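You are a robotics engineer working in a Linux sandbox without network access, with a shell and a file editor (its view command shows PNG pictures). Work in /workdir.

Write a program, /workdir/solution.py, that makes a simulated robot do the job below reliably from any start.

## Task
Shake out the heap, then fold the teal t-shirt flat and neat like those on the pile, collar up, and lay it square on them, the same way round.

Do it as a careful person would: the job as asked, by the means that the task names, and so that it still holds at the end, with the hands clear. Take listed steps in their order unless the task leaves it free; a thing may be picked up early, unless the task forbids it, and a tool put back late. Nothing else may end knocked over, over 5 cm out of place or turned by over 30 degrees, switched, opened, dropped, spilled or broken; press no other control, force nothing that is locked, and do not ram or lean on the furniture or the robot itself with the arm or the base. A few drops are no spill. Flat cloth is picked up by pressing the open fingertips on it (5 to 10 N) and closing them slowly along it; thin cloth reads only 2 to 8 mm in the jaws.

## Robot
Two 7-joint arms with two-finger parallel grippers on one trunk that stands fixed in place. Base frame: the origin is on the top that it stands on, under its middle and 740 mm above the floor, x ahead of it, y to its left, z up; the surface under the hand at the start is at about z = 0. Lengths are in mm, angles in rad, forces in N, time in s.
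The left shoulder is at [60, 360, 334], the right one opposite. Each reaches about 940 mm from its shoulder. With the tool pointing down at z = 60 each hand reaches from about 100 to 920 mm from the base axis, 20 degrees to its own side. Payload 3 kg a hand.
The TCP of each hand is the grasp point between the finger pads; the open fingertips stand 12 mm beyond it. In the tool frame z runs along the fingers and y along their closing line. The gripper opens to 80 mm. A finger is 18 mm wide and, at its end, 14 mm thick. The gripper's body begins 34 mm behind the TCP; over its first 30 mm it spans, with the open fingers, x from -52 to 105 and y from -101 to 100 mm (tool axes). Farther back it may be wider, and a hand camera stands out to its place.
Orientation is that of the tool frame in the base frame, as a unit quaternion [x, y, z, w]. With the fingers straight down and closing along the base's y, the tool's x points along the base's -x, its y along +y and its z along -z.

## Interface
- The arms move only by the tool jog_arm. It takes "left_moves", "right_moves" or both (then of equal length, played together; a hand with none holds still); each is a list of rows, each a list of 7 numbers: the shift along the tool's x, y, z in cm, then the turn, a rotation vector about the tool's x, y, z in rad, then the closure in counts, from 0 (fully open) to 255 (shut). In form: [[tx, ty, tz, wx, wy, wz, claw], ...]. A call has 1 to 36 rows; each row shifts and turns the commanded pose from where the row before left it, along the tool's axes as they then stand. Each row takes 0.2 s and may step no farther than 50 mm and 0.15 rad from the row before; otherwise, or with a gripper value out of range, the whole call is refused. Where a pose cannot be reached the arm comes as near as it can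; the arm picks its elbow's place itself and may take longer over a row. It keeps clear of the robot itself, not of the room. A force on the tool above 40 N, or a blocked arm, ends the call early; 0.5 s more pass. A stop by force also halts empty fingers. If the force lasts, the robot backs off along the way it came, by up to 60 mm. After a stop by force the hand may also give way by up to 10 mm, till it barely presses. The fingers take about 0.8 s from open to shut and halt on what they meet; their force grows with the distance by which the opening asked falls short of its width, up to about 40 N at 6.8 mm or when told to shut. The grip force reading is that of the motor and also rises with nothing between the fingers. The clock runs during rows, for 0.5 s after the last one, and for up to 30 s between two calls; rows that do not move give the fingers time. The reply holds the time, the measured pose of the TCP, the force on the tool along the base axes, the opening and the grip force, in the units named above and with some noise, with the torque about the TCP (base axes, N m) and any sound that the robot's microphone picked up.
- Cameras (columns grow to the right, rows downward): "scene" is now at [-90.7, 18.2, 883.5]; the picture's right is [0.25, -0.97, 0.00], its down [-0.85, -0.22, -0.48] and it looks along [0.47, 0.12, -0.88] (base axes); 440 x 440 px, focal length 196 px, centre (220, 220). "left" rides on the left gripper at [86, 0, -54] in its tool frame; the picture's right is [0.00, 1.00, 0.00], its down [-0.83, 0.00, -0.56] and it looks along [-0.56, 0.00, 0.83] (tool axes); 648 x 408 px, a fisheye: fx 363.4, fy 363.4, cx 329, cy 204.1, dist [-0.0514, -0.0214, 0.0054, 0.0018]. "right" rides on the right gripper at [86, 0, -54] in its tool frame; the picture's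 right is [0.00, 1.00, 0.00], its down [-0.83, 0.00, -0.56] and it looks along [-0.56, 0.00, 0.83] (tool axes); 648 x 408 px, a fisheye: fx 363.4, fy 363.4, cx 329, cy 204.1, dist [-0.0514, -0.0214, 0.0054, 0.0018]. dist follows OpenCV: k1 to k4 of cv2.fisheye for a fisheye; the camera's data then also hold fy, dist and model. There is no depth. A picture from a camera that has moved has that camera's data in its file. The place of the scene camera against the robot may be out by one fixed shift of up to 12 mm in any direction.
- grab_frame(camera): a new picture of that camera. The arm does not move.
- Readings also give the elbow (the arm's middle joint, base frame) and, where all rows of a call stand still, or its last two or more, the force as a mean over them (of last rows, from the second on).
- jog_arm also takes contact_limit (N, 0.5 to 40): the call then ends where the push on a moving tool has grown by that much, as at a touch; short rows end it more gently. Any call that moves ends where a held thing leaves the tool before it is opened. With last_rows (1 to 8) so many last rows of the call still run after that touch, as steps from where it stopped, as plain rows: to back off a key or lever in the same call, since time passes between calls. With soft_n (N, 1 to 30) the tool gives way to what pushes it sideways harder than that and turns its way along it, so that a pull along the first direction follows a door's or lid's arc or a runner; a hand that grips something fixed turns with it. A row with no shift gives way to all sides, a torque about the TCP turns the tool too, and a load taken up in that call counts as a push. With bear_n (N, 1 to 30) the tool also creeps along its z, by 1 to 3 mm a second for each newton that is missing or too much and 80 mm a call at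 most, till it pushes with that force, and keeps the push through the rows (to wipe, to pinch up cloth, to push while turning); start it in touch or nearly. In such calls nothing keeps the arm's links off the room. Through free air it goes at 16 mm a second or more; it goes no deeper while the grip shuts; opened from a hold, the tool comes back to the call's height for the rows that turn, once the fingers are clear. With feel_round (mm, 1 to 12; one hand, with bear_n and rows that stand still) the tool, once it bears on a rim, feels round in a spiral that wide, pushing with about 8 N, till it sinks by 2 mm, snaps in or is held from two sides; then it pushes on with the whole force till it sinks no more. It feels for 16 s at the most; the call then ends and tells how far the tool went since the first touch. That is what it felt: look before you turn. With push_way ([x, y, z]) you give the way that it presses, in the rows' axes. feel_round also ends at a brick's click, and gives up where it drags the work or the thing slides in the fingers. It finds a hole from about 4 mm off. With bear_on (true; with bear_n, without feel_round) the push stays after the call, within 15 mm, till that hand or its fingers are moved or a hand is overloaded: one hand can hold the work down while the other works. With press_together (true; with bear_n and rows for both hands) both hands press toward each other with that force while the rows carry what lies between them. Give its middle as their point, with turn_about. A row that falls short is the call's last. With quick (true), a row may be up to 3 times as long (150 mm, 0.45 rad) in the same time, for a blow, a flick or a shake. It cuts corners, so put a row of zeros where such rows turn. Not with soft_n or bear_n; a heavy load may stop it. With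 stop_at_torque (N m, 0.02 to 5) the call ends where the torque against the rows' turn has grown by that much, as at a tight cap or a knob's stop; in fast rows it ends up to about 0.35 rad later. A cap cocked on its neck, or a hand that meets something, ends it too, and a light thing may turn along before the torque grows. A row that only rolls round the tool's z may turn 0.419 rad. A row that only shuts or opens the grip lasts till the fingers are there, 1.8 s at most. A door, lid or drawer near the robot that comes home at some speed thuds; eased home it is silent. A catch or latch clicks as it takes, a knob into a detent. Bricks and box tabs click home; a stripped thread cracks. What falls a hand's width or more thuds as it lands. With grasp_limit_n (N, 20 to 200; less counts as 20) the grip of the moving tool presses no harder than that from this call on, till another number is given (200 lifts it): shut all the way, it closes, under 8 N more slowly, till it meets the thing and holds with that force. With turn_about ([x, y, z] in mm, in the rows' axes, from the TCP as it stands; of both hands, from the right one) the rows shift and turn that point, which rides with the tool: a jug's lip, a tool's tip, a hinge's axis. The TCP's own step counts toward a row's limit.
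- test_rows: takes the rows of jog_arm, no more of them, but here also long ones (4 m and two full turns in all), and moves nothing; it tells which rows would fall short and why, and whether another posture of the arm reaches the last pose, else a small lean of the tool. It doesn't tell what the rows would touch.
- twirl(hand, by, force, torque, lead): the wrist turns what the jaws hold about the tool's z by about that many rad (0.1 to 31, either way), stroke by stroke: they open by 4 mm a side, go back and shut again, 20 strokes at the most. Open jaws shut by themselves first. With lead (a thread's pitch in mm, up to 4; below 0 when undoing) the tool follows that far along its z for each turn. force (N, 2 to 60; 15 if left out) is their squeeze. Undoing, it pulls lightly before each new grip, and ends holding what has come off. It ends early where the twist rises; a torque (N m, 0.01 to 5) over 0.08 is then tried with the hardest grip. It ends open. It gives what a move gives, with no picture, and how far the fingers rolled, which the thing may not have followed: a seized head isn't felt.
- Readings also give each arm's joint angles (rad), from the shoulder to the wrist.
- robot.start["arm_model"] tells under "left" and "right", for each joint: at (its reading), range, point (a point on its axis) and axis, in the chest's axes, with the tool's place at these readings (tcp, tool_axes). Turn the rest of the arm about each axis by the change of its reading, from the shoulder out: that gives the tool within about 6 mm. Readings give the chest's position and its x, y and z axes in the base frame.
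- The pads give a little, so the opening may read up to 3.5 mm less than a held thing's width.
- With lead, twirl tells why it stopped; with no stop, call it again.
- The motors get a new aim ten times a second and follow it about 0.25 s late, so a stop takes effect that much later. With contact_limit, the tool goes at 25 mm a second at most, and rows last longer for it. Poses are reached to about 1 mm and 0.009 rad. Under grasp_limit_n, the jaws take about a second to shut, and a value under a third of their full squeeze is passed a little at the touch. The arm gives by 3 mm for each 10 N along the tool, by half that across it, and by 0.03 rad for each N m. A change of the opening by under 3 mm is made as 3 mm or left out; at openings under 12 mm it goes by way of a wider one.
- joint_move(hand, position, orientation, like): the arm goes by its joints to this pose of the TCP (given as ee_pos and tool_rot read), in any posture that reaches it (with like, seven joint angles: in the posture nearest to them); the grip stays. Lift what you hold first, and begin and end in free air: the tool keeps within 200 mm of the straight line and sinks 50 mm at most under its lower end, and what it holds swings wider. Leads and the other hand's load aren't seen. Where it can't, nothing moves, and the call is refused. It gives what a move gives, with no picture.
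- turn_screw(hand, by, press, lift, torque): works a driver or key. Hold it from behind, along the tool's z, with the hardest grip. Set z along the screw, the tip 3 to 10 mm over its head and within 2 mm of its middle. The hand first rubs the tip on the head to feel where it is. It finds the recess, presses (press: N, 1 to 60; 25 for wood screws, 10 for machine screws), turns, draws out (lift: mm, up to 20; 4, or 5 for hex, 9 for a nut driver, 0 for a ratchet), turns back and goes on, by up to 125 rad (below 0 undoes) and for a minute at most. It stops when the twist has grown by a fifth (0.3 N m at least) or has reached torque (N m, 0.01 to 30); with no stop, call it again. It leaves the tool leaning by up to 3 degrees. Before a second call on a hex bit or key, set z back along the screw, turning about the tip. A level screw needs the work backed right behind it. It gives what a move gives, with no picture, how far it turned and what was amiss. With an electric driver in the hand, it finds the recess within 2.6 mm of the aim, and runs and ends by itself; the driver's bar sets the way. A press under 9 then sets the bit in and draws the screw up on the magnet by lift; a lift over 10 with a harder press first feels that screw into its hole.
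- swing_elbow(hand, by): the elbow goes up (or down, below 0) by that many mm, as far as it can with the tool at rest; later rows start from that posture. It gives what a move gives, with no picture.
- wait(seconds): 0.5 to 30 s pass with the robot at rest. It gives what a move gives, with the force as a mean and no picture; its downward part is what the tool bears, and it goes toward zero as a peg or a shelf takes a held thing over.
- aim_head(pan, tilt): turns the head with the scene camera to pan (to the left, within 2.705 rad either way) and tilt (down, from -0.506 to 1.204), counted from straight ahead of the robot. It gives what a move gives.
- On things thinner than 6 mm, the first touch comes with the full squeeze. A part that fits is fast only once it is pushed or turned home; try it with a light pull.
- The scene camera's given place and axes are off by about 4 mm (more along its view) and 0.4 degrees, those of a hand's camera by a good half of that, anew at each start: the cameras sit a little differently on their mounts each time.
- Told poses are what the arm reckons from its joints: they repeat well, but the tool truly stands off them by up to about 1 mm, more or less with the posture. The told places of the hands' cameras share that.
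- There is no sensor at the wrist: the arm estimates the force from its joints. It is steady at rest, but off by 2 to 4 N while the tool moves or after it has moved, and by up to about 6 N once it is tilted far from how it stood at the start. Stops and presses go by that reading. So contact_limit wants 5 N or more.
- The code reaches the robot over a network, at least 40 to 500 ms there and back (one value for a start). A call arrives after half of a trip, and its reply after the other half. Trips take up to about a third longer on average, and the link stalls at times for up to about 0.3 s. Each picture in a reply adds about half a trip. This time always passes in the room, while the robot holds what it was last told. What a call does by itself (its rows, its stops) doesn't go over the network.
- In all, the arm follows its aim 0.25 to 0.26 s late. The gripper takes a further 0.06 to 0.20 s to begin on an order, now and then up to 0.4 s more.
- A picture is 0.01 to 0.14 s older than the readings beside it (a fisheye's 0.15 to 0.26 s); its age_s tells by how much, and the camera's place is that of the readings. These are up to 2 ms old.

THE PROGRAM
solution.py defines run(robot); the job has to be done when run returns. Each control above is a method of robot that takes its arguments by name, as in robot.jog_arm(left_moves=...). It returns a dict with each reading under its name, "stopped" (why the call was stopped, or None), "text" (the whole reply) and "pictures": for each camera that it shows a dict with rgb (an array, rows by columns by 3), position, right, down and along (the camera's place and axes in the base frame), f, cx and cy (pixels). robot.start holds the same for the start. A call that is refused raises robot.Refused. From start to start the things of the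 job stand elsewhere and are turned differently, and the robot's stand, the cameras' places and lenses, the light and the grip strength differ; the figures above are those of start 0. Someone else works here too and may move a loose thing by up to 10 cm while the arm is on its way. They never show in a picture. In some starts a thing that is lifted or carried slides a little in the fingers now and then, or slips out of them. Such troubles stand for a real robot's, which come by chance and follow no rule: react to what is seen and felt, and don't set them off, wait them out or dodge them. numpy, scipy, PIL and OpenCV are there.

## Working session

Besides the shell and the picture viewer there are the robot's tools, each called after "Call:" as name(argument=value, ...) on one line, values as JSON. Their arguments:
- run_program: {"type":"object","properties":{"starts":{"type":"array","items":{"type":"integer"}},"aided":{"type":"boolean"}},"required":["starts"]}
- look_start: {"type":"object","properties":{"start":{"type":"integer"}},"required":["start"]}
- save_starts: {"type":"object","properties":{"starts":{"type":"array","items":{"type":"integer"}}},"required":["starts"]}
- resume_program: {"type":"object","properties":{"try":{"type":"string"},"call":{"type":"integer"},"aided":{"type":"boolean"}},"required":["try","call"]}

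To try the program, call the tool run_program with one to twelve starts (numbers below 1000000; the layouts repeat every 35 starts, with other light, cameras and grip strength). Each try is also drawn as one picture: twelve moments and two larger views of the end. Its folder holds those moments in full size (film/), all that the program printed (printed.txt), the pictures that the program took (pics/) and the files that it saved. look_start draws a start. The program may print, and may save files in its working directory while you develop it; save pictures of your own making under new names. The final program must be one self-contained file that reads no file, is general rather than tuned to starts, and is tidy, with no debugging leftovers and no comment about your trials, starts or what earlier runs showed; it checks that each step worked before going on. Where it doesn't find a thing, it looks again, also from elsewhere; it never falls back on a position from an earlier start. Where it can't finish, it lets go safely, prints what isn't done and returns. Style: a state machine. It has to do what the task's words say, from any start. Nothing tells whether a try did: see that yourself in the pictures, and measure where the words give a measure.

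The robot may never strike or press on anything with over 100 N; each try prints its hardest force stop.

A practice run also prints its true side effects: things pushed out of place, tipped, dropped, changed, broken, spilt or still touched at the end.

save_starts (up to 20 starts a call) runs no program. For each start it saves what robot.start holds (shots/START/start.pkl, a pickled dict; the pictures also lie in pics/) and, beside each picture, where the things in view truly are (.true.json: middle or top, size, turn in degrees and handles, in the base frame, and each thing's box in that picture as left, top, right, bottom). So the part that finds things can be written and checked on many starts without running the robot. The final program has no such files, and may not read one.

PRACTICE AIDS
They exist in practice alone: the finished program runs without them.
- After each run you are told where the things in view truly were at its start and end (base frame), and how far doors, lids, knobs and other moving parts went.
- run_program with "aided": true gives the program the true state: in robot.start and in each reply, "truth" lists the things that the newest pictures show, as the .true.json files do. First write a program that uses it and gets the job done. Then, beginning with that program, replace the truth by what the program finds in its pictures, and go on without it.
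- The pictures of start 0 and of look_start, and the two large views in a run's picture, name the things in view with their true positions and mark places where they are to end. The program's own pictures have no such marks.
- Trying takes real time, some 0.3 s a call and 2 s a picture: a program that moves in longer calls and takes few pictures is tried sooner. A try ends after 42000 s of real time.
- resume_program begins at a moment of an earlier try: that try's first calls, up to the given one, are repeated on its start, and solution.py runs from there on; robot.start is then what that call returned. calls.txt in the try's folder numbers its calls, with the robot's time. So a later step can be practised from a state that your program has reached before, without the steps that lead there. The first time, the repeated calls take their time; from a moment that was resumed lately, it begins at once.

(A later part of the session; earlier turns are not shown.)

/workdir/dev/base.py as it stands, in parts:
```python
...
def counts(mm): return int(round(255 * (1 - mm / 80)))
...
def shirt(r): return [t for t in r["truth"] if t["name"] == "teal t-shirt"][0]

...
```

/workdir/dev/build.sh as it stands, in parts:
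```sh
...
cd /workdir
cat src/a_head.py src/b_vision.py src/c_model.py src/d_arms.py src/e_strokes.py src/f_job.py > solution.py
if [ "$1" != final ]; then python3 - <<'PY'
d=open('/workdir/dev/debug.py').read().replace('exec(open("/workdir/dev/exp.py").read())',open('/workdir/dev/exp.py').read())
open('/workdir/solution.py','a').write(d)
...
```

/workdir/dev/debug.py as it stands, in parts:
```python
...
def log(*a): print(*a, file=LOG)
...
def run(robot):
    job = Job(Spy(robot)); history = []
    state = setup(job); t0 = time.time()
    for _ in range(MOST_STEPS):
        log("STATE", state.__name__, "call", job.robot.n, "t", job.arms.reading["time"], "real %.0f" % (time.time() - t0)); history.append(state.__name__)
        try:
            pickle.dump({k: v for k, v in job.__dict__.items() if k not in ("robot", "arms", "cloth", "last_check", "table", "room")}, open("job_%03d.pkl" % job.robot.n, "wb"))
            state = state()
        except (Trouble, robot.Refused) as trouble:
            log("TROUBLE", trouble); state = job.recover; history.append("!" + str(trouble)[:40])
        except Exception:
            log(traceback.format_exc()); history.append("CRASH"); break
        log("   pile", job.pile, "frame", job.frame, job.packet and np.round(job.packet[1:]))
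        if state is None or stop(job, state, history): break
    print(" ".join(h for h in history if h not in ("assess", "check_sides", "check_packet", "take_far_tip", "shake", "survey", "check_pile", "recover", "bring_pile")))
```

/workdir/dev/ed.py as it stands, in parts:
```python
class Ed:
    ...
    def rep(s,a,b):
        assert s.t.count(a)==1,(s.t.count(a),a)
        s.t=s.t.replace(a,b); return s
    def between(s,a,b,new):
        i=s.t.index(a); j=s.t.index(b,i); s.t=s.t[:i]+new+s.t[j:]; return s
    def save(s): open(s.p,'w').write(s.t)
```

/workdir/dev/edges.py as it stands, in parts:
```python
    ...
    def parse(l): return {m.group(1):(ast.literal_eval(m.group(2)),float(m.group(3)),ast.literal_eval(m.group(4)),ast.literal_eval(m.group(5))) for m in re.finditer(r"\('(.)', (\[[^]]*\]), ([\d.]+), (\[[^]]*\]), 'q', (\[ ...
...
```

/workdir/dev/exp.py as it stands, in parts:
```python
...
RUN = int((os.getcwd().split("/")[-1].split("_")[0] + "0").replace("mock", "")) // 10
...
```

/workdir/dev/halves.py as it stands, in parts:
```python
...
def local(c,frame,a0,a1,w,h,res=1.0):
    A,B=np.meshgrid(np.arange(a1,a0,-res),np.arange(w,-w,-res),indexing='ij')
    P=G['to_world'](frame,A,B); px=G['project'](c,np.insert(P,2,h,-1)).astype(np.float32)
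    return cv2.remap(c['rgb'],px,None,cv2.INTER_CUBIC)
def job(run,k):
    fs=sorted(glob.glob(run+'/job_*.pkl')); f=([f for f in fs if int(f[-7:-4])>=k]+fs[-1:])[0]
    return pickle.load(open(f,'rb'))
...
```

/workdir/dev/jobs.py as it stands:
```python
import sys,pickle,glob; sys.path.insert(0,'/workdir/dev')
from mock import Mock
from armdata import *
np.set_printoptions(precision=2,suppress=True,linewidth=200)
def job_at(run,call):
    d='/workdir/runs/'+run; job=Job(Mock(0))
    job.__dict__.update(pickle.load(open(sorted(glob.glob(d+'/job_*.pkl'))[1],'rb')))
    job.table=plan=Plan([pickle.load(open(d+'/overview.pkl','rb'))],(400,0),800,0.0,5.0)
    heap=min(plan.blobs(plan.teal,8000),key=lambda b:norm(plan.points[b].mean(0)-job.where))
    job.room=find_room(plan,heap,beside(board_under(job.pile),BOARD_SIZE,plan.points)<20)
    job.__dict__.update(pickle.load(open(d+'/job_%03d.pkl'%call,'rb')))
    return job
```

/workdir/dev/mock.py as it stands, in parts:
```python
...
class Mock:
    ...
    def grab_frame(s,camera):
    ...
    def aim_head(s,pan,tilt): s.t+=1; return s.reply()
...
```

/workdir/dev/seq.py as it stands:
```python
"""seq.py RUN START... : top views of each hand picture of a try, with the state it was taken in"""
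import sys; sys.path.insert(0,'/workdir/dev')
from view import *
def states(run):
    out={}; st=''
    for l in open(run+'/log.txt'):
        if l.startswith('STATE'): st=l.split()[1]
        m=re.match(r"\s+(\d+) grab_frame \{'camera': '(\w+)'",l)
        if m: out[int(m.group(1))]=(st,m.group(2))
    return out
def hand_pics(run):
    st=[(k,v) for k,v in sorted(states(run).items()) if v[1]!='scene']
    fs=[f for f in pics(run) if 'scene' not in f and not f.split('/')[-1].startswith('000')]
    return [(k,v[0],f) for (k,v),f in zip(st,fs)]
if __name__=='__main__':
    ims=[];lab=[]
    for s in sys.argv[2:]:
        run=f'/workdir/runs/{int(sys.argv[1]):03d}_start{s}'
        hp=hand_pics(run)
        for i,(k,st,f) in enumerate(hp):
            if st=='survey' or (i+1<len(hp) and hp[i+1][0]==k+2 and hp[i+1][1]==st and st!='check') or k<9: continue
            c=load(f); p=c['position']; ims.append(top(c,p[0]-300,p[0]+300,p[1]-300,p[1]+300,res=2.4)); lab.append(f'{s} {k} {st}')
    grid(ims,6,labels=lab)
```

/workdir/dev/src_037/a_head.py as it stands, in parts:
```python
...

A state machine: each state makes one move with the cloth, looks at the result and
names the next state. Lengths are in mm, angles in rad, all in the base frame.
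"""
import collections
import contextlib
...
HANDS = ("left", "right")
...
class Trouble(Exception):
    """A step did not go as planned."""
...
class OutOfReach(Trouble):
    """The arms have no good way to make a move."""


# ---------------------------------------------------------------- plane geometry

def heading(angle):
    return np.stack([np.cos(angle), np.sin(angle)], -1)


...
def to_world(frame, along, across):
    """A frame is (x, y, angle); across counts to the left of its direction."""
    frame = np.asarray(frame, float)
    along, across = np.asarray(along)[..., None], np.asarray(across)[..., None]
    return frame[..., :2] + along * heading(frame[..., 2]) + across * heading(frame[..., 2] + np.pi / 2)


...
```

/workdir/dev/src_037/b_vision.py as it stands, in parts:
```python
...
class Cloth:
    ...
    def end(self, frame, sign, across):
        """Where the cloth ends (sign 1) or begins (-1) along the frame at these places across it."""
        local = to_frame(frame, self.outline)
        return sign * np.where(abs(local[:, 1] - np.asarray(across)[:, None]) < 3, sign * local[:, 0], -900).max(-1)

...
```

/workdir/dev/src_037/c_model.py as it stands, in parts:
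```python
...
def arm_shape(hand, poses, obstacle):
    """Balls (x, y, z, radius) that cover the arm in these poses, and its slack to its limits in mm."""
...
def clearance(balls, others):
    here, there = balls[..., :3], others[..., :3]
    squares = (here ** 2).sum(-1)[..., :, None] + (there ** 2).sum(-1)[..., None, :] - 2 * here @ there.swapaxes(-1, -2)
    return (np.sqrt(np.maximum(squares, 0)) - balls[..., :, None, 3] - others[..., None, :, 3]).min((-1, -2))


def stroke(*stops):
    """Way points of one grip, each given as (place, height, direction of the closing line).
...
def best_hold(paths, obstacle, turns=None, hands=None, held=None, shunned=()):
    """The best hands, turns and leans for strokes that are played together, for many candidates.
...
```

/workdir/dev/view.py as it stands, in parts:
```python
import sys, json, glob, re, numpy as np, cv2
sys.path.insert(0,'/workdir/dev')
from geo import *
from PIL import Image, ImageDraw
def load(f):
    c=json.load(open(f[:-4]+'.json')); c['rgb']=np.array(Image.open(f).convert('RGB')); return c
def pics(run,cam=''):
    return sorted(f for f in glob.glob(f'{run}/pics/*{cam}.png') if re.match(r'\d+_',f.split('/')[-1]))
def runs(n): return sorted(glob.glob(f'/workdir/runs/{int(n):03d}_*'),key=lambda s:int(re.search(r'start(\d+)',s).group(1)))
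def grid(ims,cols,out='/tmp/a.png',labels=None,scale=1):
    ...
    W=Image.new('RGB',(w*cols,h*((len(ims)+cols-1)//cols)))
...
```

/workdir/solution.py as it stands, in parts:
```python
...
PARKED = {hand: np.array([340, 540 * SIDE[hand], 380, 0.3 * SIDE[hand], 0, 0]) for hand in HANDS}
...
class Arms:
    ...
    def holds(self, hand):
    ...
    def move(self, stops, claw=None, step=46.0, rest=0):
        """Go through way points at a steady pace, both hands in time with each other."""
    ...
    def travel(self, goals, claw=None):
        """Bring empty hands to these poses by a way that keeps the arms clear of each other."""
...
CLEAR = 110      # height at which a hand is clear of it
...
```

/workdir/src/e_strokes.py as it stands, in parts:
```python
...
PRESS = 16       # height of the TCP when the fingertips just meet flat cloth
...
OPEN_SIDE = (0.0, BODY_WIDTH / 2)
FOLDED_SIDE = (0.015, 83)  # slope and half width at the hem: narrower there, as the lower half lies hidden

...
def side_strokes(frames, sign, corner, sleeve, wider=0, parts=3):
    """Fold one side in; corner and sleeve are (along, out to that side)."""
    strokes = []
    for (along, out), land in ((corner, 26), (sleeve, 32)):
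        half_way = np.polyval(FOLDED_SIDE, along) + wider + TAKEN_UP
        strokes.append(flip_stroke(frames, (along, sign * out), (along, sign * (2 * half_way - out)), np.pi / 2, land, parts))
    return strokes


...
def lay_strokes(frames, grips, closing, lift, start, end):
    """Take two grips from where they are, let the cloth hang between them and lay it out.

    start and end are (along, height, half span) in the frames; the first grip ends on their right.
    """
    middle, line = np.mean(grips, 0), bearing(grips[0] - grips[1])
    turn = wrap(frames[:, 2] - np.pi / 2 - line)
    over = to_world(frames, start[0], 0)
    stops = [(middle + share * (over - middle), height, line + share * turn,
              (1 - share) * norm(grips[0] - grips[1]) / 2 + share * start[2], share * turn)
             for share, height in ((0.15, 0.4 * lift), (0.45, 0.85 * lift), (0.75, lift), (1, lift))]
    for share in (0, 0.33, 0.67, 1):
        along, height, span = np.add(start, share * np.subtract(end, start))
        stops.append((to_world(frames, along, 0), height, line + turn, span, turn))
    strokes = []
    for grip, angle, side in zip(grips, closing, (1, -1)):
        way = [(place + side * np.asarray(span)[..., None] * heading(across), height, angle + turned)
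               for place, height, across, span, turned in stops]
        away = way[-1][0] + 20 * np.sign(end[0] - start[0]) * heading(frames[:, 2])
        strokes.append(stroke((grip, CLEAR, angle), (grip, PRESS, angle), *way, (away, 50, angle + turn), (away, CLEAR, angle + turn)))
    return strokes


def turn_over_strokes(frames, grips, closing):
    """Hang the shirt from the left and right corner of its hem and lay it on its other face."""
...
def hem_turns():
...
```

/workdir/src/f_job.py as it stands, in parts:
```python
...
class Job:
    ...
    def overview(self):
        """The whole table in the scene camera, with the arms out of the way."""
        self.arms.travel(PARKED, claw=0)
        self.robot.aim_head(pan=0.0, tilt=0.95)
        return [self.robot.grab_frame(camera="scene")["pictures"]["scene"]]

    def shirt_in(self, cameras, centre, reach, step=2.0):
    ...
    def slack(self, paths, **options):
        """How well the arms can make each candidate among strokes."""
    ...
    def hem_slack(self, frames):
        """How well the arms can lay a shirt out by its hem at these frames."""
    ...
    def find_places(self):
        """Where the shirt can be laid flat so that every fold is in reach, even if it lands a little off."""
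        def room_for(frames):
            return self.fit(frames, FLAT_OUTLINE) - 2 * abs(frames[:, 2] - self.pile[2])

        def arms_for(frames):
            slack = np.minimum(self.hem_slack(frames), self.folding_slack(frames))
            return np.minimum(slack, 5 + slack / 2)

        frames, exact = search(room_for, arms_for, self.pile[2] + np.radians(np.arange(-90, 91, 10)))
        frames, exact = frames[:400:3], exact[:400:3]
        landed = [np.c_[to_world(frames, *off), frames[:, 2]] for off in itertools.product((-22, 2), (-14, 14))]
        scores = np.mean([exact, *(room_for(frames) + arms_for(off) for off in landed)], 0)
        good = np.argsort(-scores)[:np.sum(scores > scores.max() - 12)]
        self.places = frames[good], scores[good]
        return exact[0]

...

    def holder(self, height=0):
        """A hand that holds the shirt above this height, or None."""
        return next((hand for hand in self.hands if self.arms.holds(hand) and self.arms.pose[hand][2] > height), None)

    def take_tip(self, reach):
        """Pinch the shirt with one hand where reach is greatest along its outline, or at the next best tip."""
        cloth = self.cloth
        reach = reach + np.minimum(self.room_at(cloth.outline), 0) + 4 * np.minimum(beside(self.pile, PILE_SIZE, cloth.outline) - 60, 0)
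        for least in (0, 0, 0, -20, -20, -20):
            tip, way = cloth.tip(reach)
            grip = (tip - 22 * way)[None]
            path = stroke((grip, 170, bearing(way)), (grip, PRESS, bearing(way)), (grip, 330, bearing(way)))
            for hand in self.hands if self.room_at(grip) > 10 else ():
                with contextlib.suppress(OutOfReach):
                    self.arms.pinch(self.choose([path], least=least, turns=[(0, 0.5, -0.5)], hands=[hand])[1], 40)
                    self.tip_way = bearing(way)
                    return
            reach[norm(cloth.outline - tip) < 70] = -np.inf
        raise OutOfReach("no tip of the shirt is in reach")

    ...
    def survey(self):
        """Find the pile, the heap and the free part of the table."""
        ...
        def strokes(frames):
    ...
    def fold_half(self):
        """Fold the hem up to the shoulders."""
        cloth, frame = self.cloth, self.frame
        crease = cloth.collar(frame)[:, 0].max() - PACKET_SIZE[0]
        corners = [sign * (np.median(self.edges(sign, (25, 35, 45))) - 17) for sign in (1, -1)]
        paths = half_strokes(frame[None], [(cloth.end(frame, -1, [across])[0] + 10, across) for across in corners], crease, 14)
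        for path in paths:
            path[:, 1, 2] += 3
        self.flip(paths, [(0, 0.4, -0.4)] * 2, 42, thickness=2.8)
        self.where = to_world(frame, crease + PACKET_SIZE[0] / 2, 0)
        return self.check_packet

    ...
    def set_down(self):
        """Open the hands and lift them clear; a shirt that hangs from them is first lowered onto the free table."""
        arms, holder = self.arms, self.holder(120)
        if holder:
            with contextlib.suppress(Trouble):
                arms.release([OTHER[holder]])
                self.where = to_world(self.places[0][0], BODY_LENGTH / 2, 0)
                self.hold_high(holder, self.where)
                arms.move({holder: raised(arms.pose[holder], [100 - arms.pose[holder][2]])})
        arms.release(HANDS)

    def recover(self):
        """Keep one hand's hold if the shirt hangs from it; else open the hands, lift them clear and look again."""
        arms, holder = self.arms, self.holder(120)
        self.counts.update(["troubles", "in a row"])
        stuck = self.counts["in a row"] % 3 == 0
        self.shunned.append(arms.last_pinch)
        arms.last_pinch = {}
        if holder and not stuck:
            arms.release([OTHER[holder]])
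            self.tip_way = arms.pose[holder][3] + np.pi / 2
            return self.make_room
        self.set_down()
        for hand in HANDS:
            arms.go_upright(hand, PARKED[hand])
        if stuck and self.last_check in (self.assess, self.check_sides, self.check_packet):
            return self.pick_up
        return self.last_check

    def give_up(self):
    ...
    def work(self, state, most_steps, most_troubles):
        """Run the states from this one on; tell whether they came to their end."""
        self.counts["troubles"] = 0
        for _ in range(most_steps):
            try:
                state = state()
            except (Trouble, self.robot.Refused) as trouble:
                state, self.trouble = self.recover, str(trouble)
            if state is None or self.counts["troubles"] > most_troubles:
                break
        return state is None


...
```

```bash
cd /workdir && python3 - <<'EOF'
import sys; sys.path.insert(0,'dev')
from ed import Ed
e=Ed('src/a_head.py')
e.between('A state machine:','import collections','''A state machine: each state makes one move with the cloth or looks at its result, and
names the next state. The straight way runs down the left; a check that fails leads right.

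    survey
    pick_up, make_room, shake, take_far_tip, spread
    assess ................ regrip, or pick_up anew
    turn_over
    assess ................ brush_sleeve, or turn_over again
    fold_side (twice)
    check_sides ........... tuck, or assess
    fold_half
    check_packet .......... pick_up anew
    bring_pile, carry
    check_pile ............ take_off, and shake anew
    return_pile

A trouble in any state leads to recover, and too many of them to give_up.
Lengths are in mm, angles in rad, all in the base frame.
"""
''')
e.save()
e=Ed('src/f_job.py')
e.rep('''        """The whole table in the scene camera, with the arms out of the way."""
        self.arms.travel(PARKED, claw=0)
        self.robot.aim_head(pan=0.0, tilt=0.95)
        return [self.robot.grab_frame(camera="scene")["pictures"]["scene"]]
''','''        """The whole table in the scene camera, with the arms out of the way; after a trouble, also to both sides."""
        self.arms.travel(PARKED, claw=0)
        cameras = []
        for pan in (0.0, 0.6, -0.6) if self.counts["in a row"] else (0.0,):
            self.robot.aim_head(pan=pan, tilt=0.95)
            cameras.append(self.robot.grab_frame(camera="scene")["pictures"]["scene"])
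        return cameras
''')
e.between('    def holder(self','    def take_tip','''    def holder(self):
        """The hand that holds the shirt."""
        for hand in self.hands:
            if self.arms.holds(hand):
                return hand
        raise Trouble("the shirt has slipped from the hand")

    def hanger(self):
        """A hand from which the shirt hangs, or None."""
        return next((hand for hand in self.hands if self.arms.holds(hand) and self.arms.pose[hand][2] > CLEAR + 10), None)

''')
e.t=e.t.replace('self.holder(120)','self.hanger()')
e.rep('''        if stuck and self.last_check in (self.assess''','''        if stuck and self.last_check == self.survey:
            return self.give_up
        if stuck and self.last_check in (self.assess''')
e.rep('''            except (Trouble, self.robot.Refused) as trouble:
''','''            except (Trouble, self.robot.Refused, *UNREADABLE) as trouble:
''')
e.save()
e=Ed('src/a_head.py')
e.rep('''    """The arms have no good way to make a move."""

''','''    """The arms have no good way to make a move."""


UNREADABLE = (ValueError, IndexError, cv2.error)  # raised where a picture lacks the part that is to be measured

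''')
e.save()
e=Ed('dev/debug.py')
e.rep('''        except (Trouble, robot.Refused) as trouble:
            log("TROUBLE", trouble);''','''        except (Trouble, robot.Refused, *UNREADABLE) as trouble:
            if isinstance(trouble, UNREADABLE): log(traceback.format_exc())
            log("TROUBLE", trouble);''')
e.save()
EOF
cat > dev/exp_batch.py <<'EOF'
_fault = Job.fault_on_pile
def fault_on_pile(s):
    r = _fault(s); log("   fault", r)
    return r
Job.fault_on_pile = fault_on_pile
def stop(job, state, history):
    return job.arms.reading["time"] > 1100 and state.__name__ in ("pick_up", "turn_over", "regrip", "take_off") or job.counts["troubles"] > 9
EOF
dev/build.sh final; python3 -m pyflakes solution.py 2>&1 | head; python3 - <<'EOF'
import re,ast
t=open('/workdir/solution.py').read(); tree=ast.parse(t)
names=[n.name for n in ast.walk(tree) if isinstance(n,(ast.FunctionDef,ast.ClassDef))]+[x.id for n in tree.body if isinstance(n,ast.Assign) for tg in n.targets for x in ast.walk(tg) if isinstance(x,ast.Name)]
print([n for n in names if len(re.findall(r'\b'+n+r'\b',t))<2])
print(max(map(len,t.split('\n'))),sum(len(l)>130 for l in t.split('\n')))
EOF
dev/mkexp.sh < dev/exp_batch.py; (python3 dev/mock.py 13 11 > /tmp/o1 & python3 dev/mock.py 30 21 > /tmp/o2; wait); cat /tmp/o1 /tmp/o2 | cut -c1-400
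```

```text
python3.13: No module named pyflakes
[]
137 7
13: pick_up make_room spread turn_over turn_over turn_over turn_over turn_over pick_up make_room spread turn_over fold_side fold_side fold_half carry return_pile return_pile
11: !the table has no room for folding that t !the table has no room for folding that t !the table has no room for folding that t give_up return_pile
30: pick_up make_room spread turn_over fold_side fold_side fold_half carry take_off make_room spread turn_over fold_side fold_side fold_half carry take_off make_room spread turn_over fold_side fold_side fold_half carry return_pile return_pile
21: pick_up make_room spread turn_over fold_side fold_side fold_half carry take_off make_room spread turn_over fold_side fold_side fold_half carry take_off make_room spread turn_over fold_side fold_side fold_half carry return_pile return_pile
```

```bash
cd /workdir && grep -a -E "STATE|chose|search|hold|   pile" /tmp/mock13/log.txt | sed -n '22,75p' | sed -E 's/array//g; s/ +/ /g' | cut -c1-150
```

```text
 pile [358.18 545.6 0.07] frame None None
STATE assess call 42 t 82.1 real 41
 pile [358.18 545.6 0.07] frame [391.67 -69.98 -4.66] None
STATE turn_over call 44 t 87.3 real 41
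 search [312.36 204.16 -1.47] 8.8 cpu 6.6
 hold [27.58] {'left': ([533.3 , -56.24, 16. , 0.05, 0.4 , 0. ]), 'right': ([251.26, -72.74, 16. , 0.05, 0.4 , 0. ])}
 pile [358.18 545.6 0.07] frame [391.67 -69.98 -4.66] None
STATE assess call 53 t 105.2 real 49
 hold [-18.12] {'left': ([406.71, -1.61, 23. , 0.11, 0.4 , 0. ]), 'right': ([263.52, -16.91, 23. , 0.11, 0. , 0. ])}
 hold [-54.] {'left': ([379.06, 200.6 , 16. , 0.11, 0.4 , 0. ]), 'right': ([247.81, 186.58, 16. , 0.11, 0.2 , 0. ])}
 hold [38.92] {'left': ([459.04, 205.13, 16. , -1.46, 0. , 0. ]), 'right': ([ 551.28, -102.82, 16. , 1.68, 0. , 0. ])}
 hold [-44.74] {'left': ([168.69, 174.1 , 16. , -1.46, 0.4 , 0. ]), 'right': ([ 143.6 , -146.38, 16. , 1.68, 0.4 , 0. ])}
 pile [358.18 545.6 0.07] frame [312.37 203.53 -1.46] None
STATE turn_over call 55 t 112.2 real 49
 search [544.89 -19.99 3.15] 3.6 cpu 6.6
 hold [8.56] {'left': ([450.56, 213.79, 16. , -3.04, 0. , 0. ]), 'right': ([172.4 , 182.77, 16. , 0.11, 0.2 , 0. ])}
 pile [358.18 545.6 0.07] frame [312.37 203.53 -1.46] None
STATE assess call 65 t 137.7 real 57
 hold [-175.75] {'left': ([329.91, -94.6 , 23. , 1.58, 0.2 , 0. ]), 'right': ([327.98, 49.39, 23. , 1.58, 0. , 0. ])}
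 hold [-40.01] {'left': ([532.04, 46.12, 16. , -1.56, -0.17, -0. ]), 'right': ([533.81, -85.87, 16. , 1.58, 0.2 , 0. ])}
 hold [31.68] {'left': ([ 215.69, -229.14, 16. , 0.01, 0.2 , 0. ]), 'right': ([ 530.88, -165.92, 16. , 0.01, 0.2 , 0. ])}
 hold [32.43] {'left': ([526.97, 126.06, 16. , 0.01, 0.2 , 0. ]), 'right': ([210.21, 180.83, 16. , 0.01, 0.2 , 0. ])}
 pile [358.18 545.6 0.07] frame [542.92 -19.74 -3.13] None
STATE turn_over call 67 t 141.3 real 57
 search [ 391.11 -172.13 1.87] 13.0 cpu 7.3
 hold [29.66] {'left': ([535.09, 121.48, 16. , -1.56, 0.2 , 0. ]), 'right': ([ 540.71, -160.52, 16. , 1.58, -0.35, 0. ])}
 pile [358.18 545.6 0.07] frame [542.92 -19.74 -3.13] None
STATE assess call 76 t 162.4 real 65
 hold [-47.7] {'left': ([258.6 , 10.24, 23. , 0.3 , 0.2 , 0. ]), 'right': ([396. , 53.34, 23. , 3.45, -0.35, 0. ])}
 hold [-15.36] {'left': ([ 451.34, -143.1 , 16. , 0.3 , 0.4 , 0. ]), 'right': ([ 325.39, -182.61, 16. , 0.3 , 0. , 0. ])}
 hold [-30.78] {'left': ([96.98, 81.11, 16. , -1.27, 0.2 , 0. ]), 'right': ([ 247.86, -202.74, 16. , 1.87, 0.4 , 0. ])}
 hold [36.53] {'left': ([488.18, 203.83, 16. , -1.27, 0.2 , 0. ]), 'right': ([ 526.48, -115.34, 16. , 1.87, 0. , 0. ])}
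 pile [358.18 545.6 0.07] frame [ 391.36 -172.4 -4.41] None
STATE turn_over call 81 t 175.9 real 66
 search [557.61 -5.14 -3.25] 10.8 cpu 6.5
 hold [24.14] {'left': ([ 257.11, -207.88, 16. , 0.3 , 0.2 , 0. ]), 'right': ([ 524.39, -126.26, 16. , 3.45, -0.35, 0. ])}
 pile [358.18 545.6 0.07] frame [ 391.36 -172.4 -4.41] None
STATE assess call 91 t 203.0 real 74
 hold [-140.31] {'left': ([336.07, -52.47, 23. , 1.46, 0.2 , 0. ]), 'right': ([352.05, 90.64, 23. , 1.46, 0. , 0. ])}
 hold [-42.7] {'left': ([554.12, 62.04, 16. , -1.68, 0.2 , 0. ]), 'right': ([539.48, -69.15, 16. , 1.46, -0.17, 0. ])}
 hold [35.25] {'left': ([ 206.03, -171.78, 16. , -3.25, -0.17, -0. ]), 'right': ([ 526.62, -148.21, 16. , -0.11, 0. , 0. ])}
 hold [33.33] {'left': ([559.03, 141.99, 16. , -0.11, 0.2 , 0. ]), 'right': ([251.53, 235.69, 16. , 3.03, -0.17, 0. ])}
 pile [358.18 545.6 0.07] frame [556.74 -4.67 -3.25] None
STATE turn_over call 93 t 207.0 real 74
 search [ 386.69 -190.81 1.84] 12.3 cpu 6.9
 hold [28.79] {'left': ([567.34, 134.65, 16. , -1.68, 0.2 , 0. ]), 'right': ([ 534.45, -145.52, 16. , 1.46, -0.35, 0. ])}
 pile [358.18 545.6 0.07] frame [556.74 -4.67 -3.25] None
STATE assess call 102 t 227.7 real 82
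 hold [-47.63] {'left': ([259.75, -4.8 , 23. , 0.27, 0.2 , 0. ]), 'right': ([398.44, 33.96, 23. , 3.41, -0.35, 0. ])}
 hold [-15.19] {'left': ([ 447.57, -164.13, 16. , 0.27, 0.4 , 0. ]), 'right': ([ 320.44, -199.66, 16. , 0.27, -0. , -0. ])}
 hold [-54.39] {'left': ([100.44, 71.12, 16. , -1.3 , 0. , 0. ]), 'right': ([ 242.31, -217.34, 16. , 1.84, 0.4 , 0. ])}
 hold [38.93] {'left': ([495.31, 181.47, 16. , -1.3 , 0. , 0. ]), 'right': ([ 523.54, -138.75, 16. , 1.84, 0. , 0. ])}
 pile [358.18 545.6 0.07] frame [ 386.69 -191.52 -4.44] None
STATE pick_up call 107 t 241.4 real 83
```

```bash
cd /workdir && cat > /tmp/t.py <<'EOF'
import sys; sys.path.insert(0,'/workdir/dev')
from jobs import *
m=Mock(13); job=Job(m); job.survey(); job.pile=np.array([358.18,545.6,0.07]); job.find_places()
F,S=job.places; f=np.array([391.67,-69.98,-4.66]); grips=[to_world(f,4,142*s) for s in (1,-1)]
sl=job.slack(turn_over_strokes(F,grips,f[2]),turns=hem_turns())
for i in np.r_[0:3,np.argsort(-sl)[:4]]: print(F[i],S[i].round(),sl[i].round(),job.hem_slack(F[i:i+1]).round())
P=turn_over_strokes(F[:1],grips,f[2]); sc,po=best_hold(P,job.above_pile,turns=hem_turns())
B={}
for h in HANDS: B[h],s=arm_shape(h,po[h][0],job.above_pile); print(h,s.round()); print(po[h][0].round(1).T)
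print(clearance(B['left'],B['right']).round())
EOF
python3 /tmp/t.py; grep -a -E "search|chose" runs/037_start118/log.txt | cut -c1-120
```

```text
[193.53  30.31  -0.44] -9.0 -29.0 [12.]
[182.62  21.96  -0.42] -10.0 -30.0 [1.]
[172.73  22.1   -0.38] -10.0 -47.0 [-2.]
[195.99  23.63  -0.57] -14.0 -11.0 [9.]
[207.49  40.73  -0.56] -19.0 -20.0 [17.]
[195.2   25.77  -0.55] -14.0 -20.0 [10.]
[196.96  12.32  -0.47] -19.0 -22.0 [-4.]
left [ 71.  69.  72.  72.  71.  70.  71.  72.  70.  40.   3. -22.]
[[533.3 533.3 562.8 610.9 645.4 665.7 665.7 534.7 399.8 268.8 250.6 250.6]
 [-58.5 -58.5 -49.7 -34.3 -25.6 -26.6 -26.6  34.5  97.4 158.5 167.  167. ]
 [110.   16.  192.  408.  480.  480.  440.  302.1 159.9  22.   50.  110. ]
 [ -3.1  -3.1  -2.9  -2.6  -2.3  -2.   -2.   -2.   -2.   -2.   -2.   -2. ]
 [  0.2   0.2   0.2   0.3   0.3   0.1   0.1   0.2   0.2   0.2   0.2   0.2]
 [  0.    0.    0.   -0.2  -0.5  -0.6  -0.5   0.    0.    0.    0.    0. ]]
right [71. 65. 75. 80. 76. 74. 74. 75. 60. 14. 12. 12.]
[[ 249.7  249.7  283.6  362.6  455.1  540.6  540.6  409.6  274.7  143.7  125.5  125.5]
 [ -73.4  -73.4 -110.6 -182.9 -248.4 -294.9 -294.9 -233.8 -170.8 -109.7 -101.3 -101.3]
 [ 110.    16.   192.   408.   480.   480.   440.   302.1  159.9   22.    50.   110. ]
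 [   0.1    0.1    0.2    0.5    0.9    1.1    1.1    1.1    1.1    1.1    1.1    1.1]
 [   0.2    0.2    0.2    0.2    0.2    0.2    0.2    0.2    0.2    0.2    0.2    0.2]
 [   0.     0.     0.     0.     0.     0.     0.     0.     0.     0.     0.     0. ]]
[-18. -21. -10.  33.  76.  85.  74.  59.  88.  73.  82.  40.]
   search [181.42   1.63  -0.58] -16.4 cpu 10.2
   search [181.97  32.24  -0.38] -0.6 cpu 9.5
   chose [181.97  32.24  -0.38] -0.6 {'right': array([338.4 ,  -1.9 , 520.  ,   0.13,   0.  ,   0.  ])}
   search [173.81  36.33  -0.43] -7.6 cpu 9.0
   search [427.62 182.54  -1.62] 48.3 cpu 1.0
   search [ 379.29 -185.23    1.59] -16.6 cpu 1.0
```

```bash
cd /workdir && python3 - <<'EOF'
import sys; sys.path.insert(0,'dev')
from ed import Ed
e=Ed('src/e_strokes.py')
e.between('        away = way[-1][0] + 20','    return strokes','''        place, _, last = way[-1]
        away = place + 20 * np.sign(end[0] - start[0]) * heading(frames[:, 2])
        strokes.append(stroke((grip, CLEAR, angle), (grip, PRESS, angle), *way, (away, 50, last), (place, CLEAR, last)))
''')
e.save()
e=Ed('src/f_job.py')
e.rep("frames[:400:3], exact[:400:3]","frames[:400:2], exact[:400:2]")
e.rep("scores.max() - 12)]","scores.max() - 15)]")
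e.save()
EOF
python3 /tmp/t.py | head -8; dev/mkexp.sh < dev/exp_batch.py; (python3 dev/mock.py 13 2 27 > /tmp/o1 & python3 dev/mock.py 30 32 20 > /tmp/o2; wait); cat /tmp/o1 /tmp/o2 | cut -c1-200
```

```text
[193.53  30.31  -0.44] -9.0 -28.0 [12.]
[180.    20.    -0.45] -10.0 -28.0 [-2.]
[188.35  24.68  -0.46] -10.0 -23.0 [5.]
[201.9   32.77  -0.52] -12.0 -1.0 [18.]
[207.49  40.73  -0.56] -19.0 -3.0 [17.]
[194.46  21.5   -0.51] -13.0 -3.0 [5.]
[195.99  23.63  -0.57] -14.0 -5.0 [9.]
left [71. 69. 72. 72. 71. 70. 71. 72. 70. 40.  3. 13.]
13: pick_up make_room spread turn_over fold_side fold_side fold_half carry return_pile return_pile
2: pick_up make_room spread turn_over fold_side fold_side fold_half carry take_off make_room spread turn_over fold_side fold_side fold_half carry take_off make_room spread turn_over fold_side fold_sid
27: pick_up make_room spread turn_over fold_side fold_side fold_half carry take_off make_room spread turn_over fold_side fold_side fold_half carry take_off make_room spread turn_over fold_side fold_si
30: pick_up make_room spread turn_over fold_side fold_side fold_half carry take_off make_room spread turn_over fold_side fold_side fold_half carry take_off make_room spread turn_over fold_side fold_si
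32: pick_up make_room spread turn_over fold_side fold_side fold_half carry take_off make_room spread turn_over fold_side fold_side fold_half carry return_pile return_pile
20: pick_up make_room spread turn_over fold_side fold_side fold_half carry take_off make_room spread turn_over fold_side fold_side fold_half carry take_off make_room spread turn_over fold_side fold_si
```

```bash
cd /workdir && python3 -c "
import json
for t in json.load(open('shots/0/pics/000_scene.true.json'))['things']: print(t)
"; ls runs/037_start85 runs/037_start85/pics | head -50 | tr '\n' ' '; cat dev/ends.py dev/halves.py | head -60
```

```text
{'name': 'teal t-shirt', 'centre': [414.0, 112.0, 32.0], 'corners': [[525.0, 94.0, 4.0], [333.0, 210.0, 8.0], [306.0, 124.0, 2.0], [512.0, 39.0, 4.0]], 'top_z': 111.0, 'own_corners': [[488.0, 140.0, 1.0], [422.0, 111.0, 1.0], [337.0, 191.0, 1.0], [489.0, 55.0, 1.0]], 'lies_open': 0.21, 'neck': [327.0, 108.0, 5.0], 'box': [206, 195, 246, 232]}
{'name': 'folded teal t-shirt', 'centre': [520.0, 489.0, 40.0], 'size': [189.0, 229.0, 21.0], 'yaw': 100.0, 'tilt': 0, 'foot_top_z': [30.0, 51.0], 'box': [146, 163, 185, 195]}
{'name': 'folded teal t-shirt', 'centre': [509.0, 477.0, 19.0], 'size': [189.0, 229.0, 21.0], 'yaw': 98.0, 'tilt': 0, 'foot_top_z': [7.0, 31.0], 'box': [148, 168, 187, 199]}
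{'name': 'shirt board', 'centre': [528.0, 486.0, 5.0], 'size': [240.0, 300.0, 9.0], 'yaw': 99.0, 'tilt': 0, 'foot_top_z': [0.0, 9.0], 'box': [141, 160, 195, 206]}
runs/037_start85: calls.txt film film.png job_000.pkl job_005.pkl job_011.pkl job_015.pkl job_021.pkl job_029.pkl job_031.pkl job_040.pkl job_044.pkl job_054.pkl job_059.pkl job_068.pkl job_070.pkl job_087.pkl job_092.pkl job_097.pkl job_102.pkl job_115.pkl job_126.pkl job_133.pkl job_142.pkl job_146.pkl job_154.pkl job_158.pkl job_164.pkl job_175.pkl job_179.pkl job_184.pkl job_194.pkl job_198.pkl job_207.pkl job_211.pkl job_221.pkl log.txt overview.pkl pics printed.txt side_122.png solution.py  runs/037_start85/pics: 000_left.json 000_left.png 000_right.json 000_right.png 000_scene.json """ends.py RUN: the pile from above and from its side"""
import sys; sys.path.insert(0,'/workdir/dev')
from halves import *
ims=[];lab=[]
for run in runs(sys.argv[1]):
    hp=hand_pics(run); s=run.split('start')[1]
    pl=[x for x in hp if x[1]=='check_pile']; sides=sorted(glob.glob(run+'/side_*.png'))
    if not pl: continue
    k,_,f=pl[-2] if sides else pl[-1]
    fs=sorted(glob.glob(run+'/job_*.pkl')); J=pickle.load(open([g for g in fs if int(g[-7:-4])<k][-1],'rb'))
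    a=local(load(f),J['pile']+(0,0,np.pi),-150,150,150,70,1.2)
    if sides: a=np.hstack([a,np.array(Image.open(sides[-1]).convert('RGB'))[::-1,::-1][0:250,80:580]])
    ims.append(a); lab.append(f'{s} {k}')
grid(ims,2 if ims[0].shape[1]>400 else 5,labels=lab)
"""halves.py RUN: top views in the shirt's frame: after both side folds, after half fold, on the pile"""
import sys; sys.path.insert(0,'/workdir/dev')
from view import *
from seq import hand_pics
import pickle
src=open('/workdir/solution.py').read().split('# ================= development only')[0]
G={}; exec(src,G)
def local(c,frame,a0,a1,w,h,res=1.0):
    A,B=np.meshgrid(np.arange(a1,a0,-res),np.arange(w,-w,-res),indexing='ij')
    P=G['to_world'](frame,A,B); px=G['project'](c,np.insert(P,2,h,-1)).astype(np.float32)
    return cv2.remap(c['rgb'],px,None,cv2.INTER_CUBIC)
def job(run,k):
    fs=sorted(glob.glob(run+'/job_*.pkl')); f=([f for f in fs if int(f[-7:-4])>=k]+fs[-1:])[0]
    return pickle.load(open(f,'rb'))
if __name__=='__main__':
  ims=[];lab=[]
  for run in runs(sys.argv[1]):
    s=run.split('start')[1]
    if sys.argv[2:] and s not in sys.argv[2:]: continue
    hp=hand_pics(run)
    sd=[x for x in hp if x[1]=='check_sides']; pk=[x for x in hp if x[1]=='check_packet']; pl=[x for x in hp if x[1]=='check_pile']
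    if not pl: continue
    k,_,f=sd[-1]; fr=job(run,k)['frame']
    ims.append(local(load(f),fr,-20,460,150,12,1.4)); lab.append(f'{s} {k}')
    k,_,f=pk[1]; ims.append(local(load(f),fr,160,460,150,20,1.4)); lab.append(f'{s} {k}')
    k,_,f=pl[0]; ims.append(local(load(f),job(run,k-3)['pile']+(0,0,np.pi),-150,150,150,70,1.4)); lab.append(f'{s} {k}')
  grid(ims,6,labels=lab)
```

```bash
cd /workdir && cat > dev/stages.py <<'EOF'
"""stages.py RUN... : sides folded | half folded | on the pile (left half from the left view, right half from the right view), first carry"""
import sys; sys.path.insert(0,'/workdir/dev')
from halves import *
ims=[];lab=[]
for n in sys.argv[1].split(','):
  for run in runs(n):
    s=run.split('start')[1]
    if sys.argv[2:] and s not in sys.argv[2:]: continue
    hp=hand_pics(run); pl=[x for x in hp if x[1]=='check_pile'][:2]
    if len(pl)<2: continue
    hp=[x for x in hp if x[0]<pl[0][0]]
    sd=[x for x in hp if x[1]=='check_sides']; pk=[x for x in hp if x[1]=='check_packet']
    k,_,f=sd[-1]; fr=job(run,k)['frame']
    a=local(load(f),fr,-20,460,130,12,1.85)
    k,_,f=pk[-1]; b=local(load(f),fr,170,456,130,20,1.1)
    P=job(run,pl[0][0]-5)['pile']+(0,0,np.pi)
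    l,r=(local(load(x[2]),P,-143,143,130,62,1.1) for x in pl); w=l.shape[1]//2
    c=np.hstack([r[:,:w],l[:,w:]]).copy()
    for x in (-94.5,94.5): c[::4,int((130-x)/1.1)]=(255,0,0)
    h=min(len(a),len(b),len(c)); ims.append(np.hstack([a[:h],b[:h],c[:h]])); lab.append(s)
grid(ims,2,labels=lab)
EOF
python3 dev/stages.py 37,36 85 86 118 137 84 106 78 77
```

```text
(no output)
```

View /tmp/a.png

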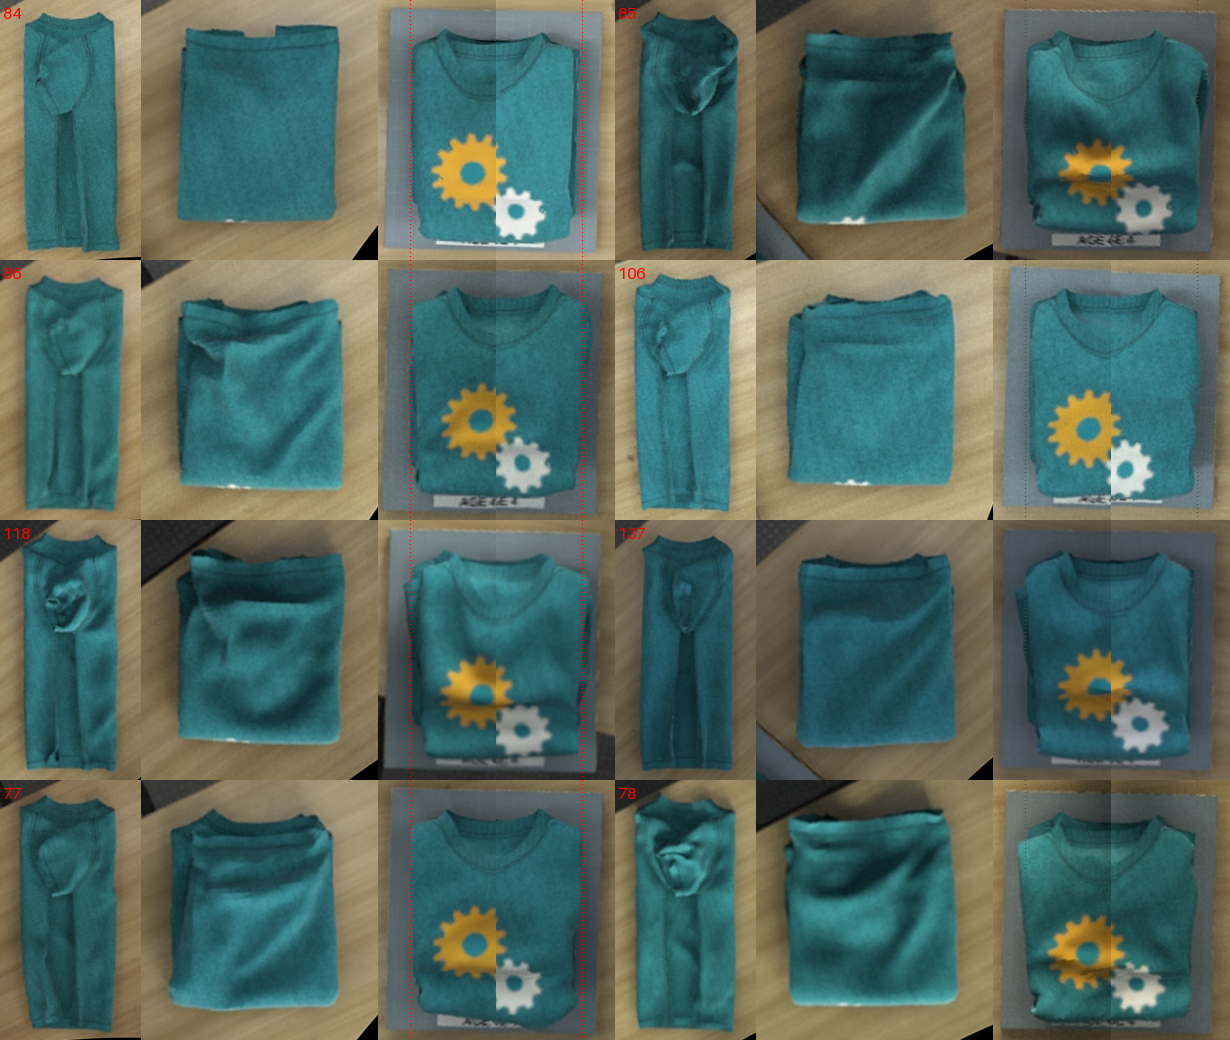

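```bash
cd /workdir && python3 - <<'EOF'
import sys; sys.path.insert(0,'dev')
from ed import Ed
Ed('src/e_strokes.py').rep("FOLDED_SIDE = (0.015, 83)","FOLDED_SIDE = (0.022, 80)").save()
Ed('src/f_job.py').rep("(25, 35, 45))) - 17)","(25, 35, 45))) - 16)").save()
EOF
dev/mkexp.sh < dev/exp_batch.py; cp -r src dev/src_038; python3 dev/mock.py 22 | cut -c1-150
```

```text
22: pick_up make_room spread turn_over fold_side fold_side fold_half carry return_pile return_pile
```

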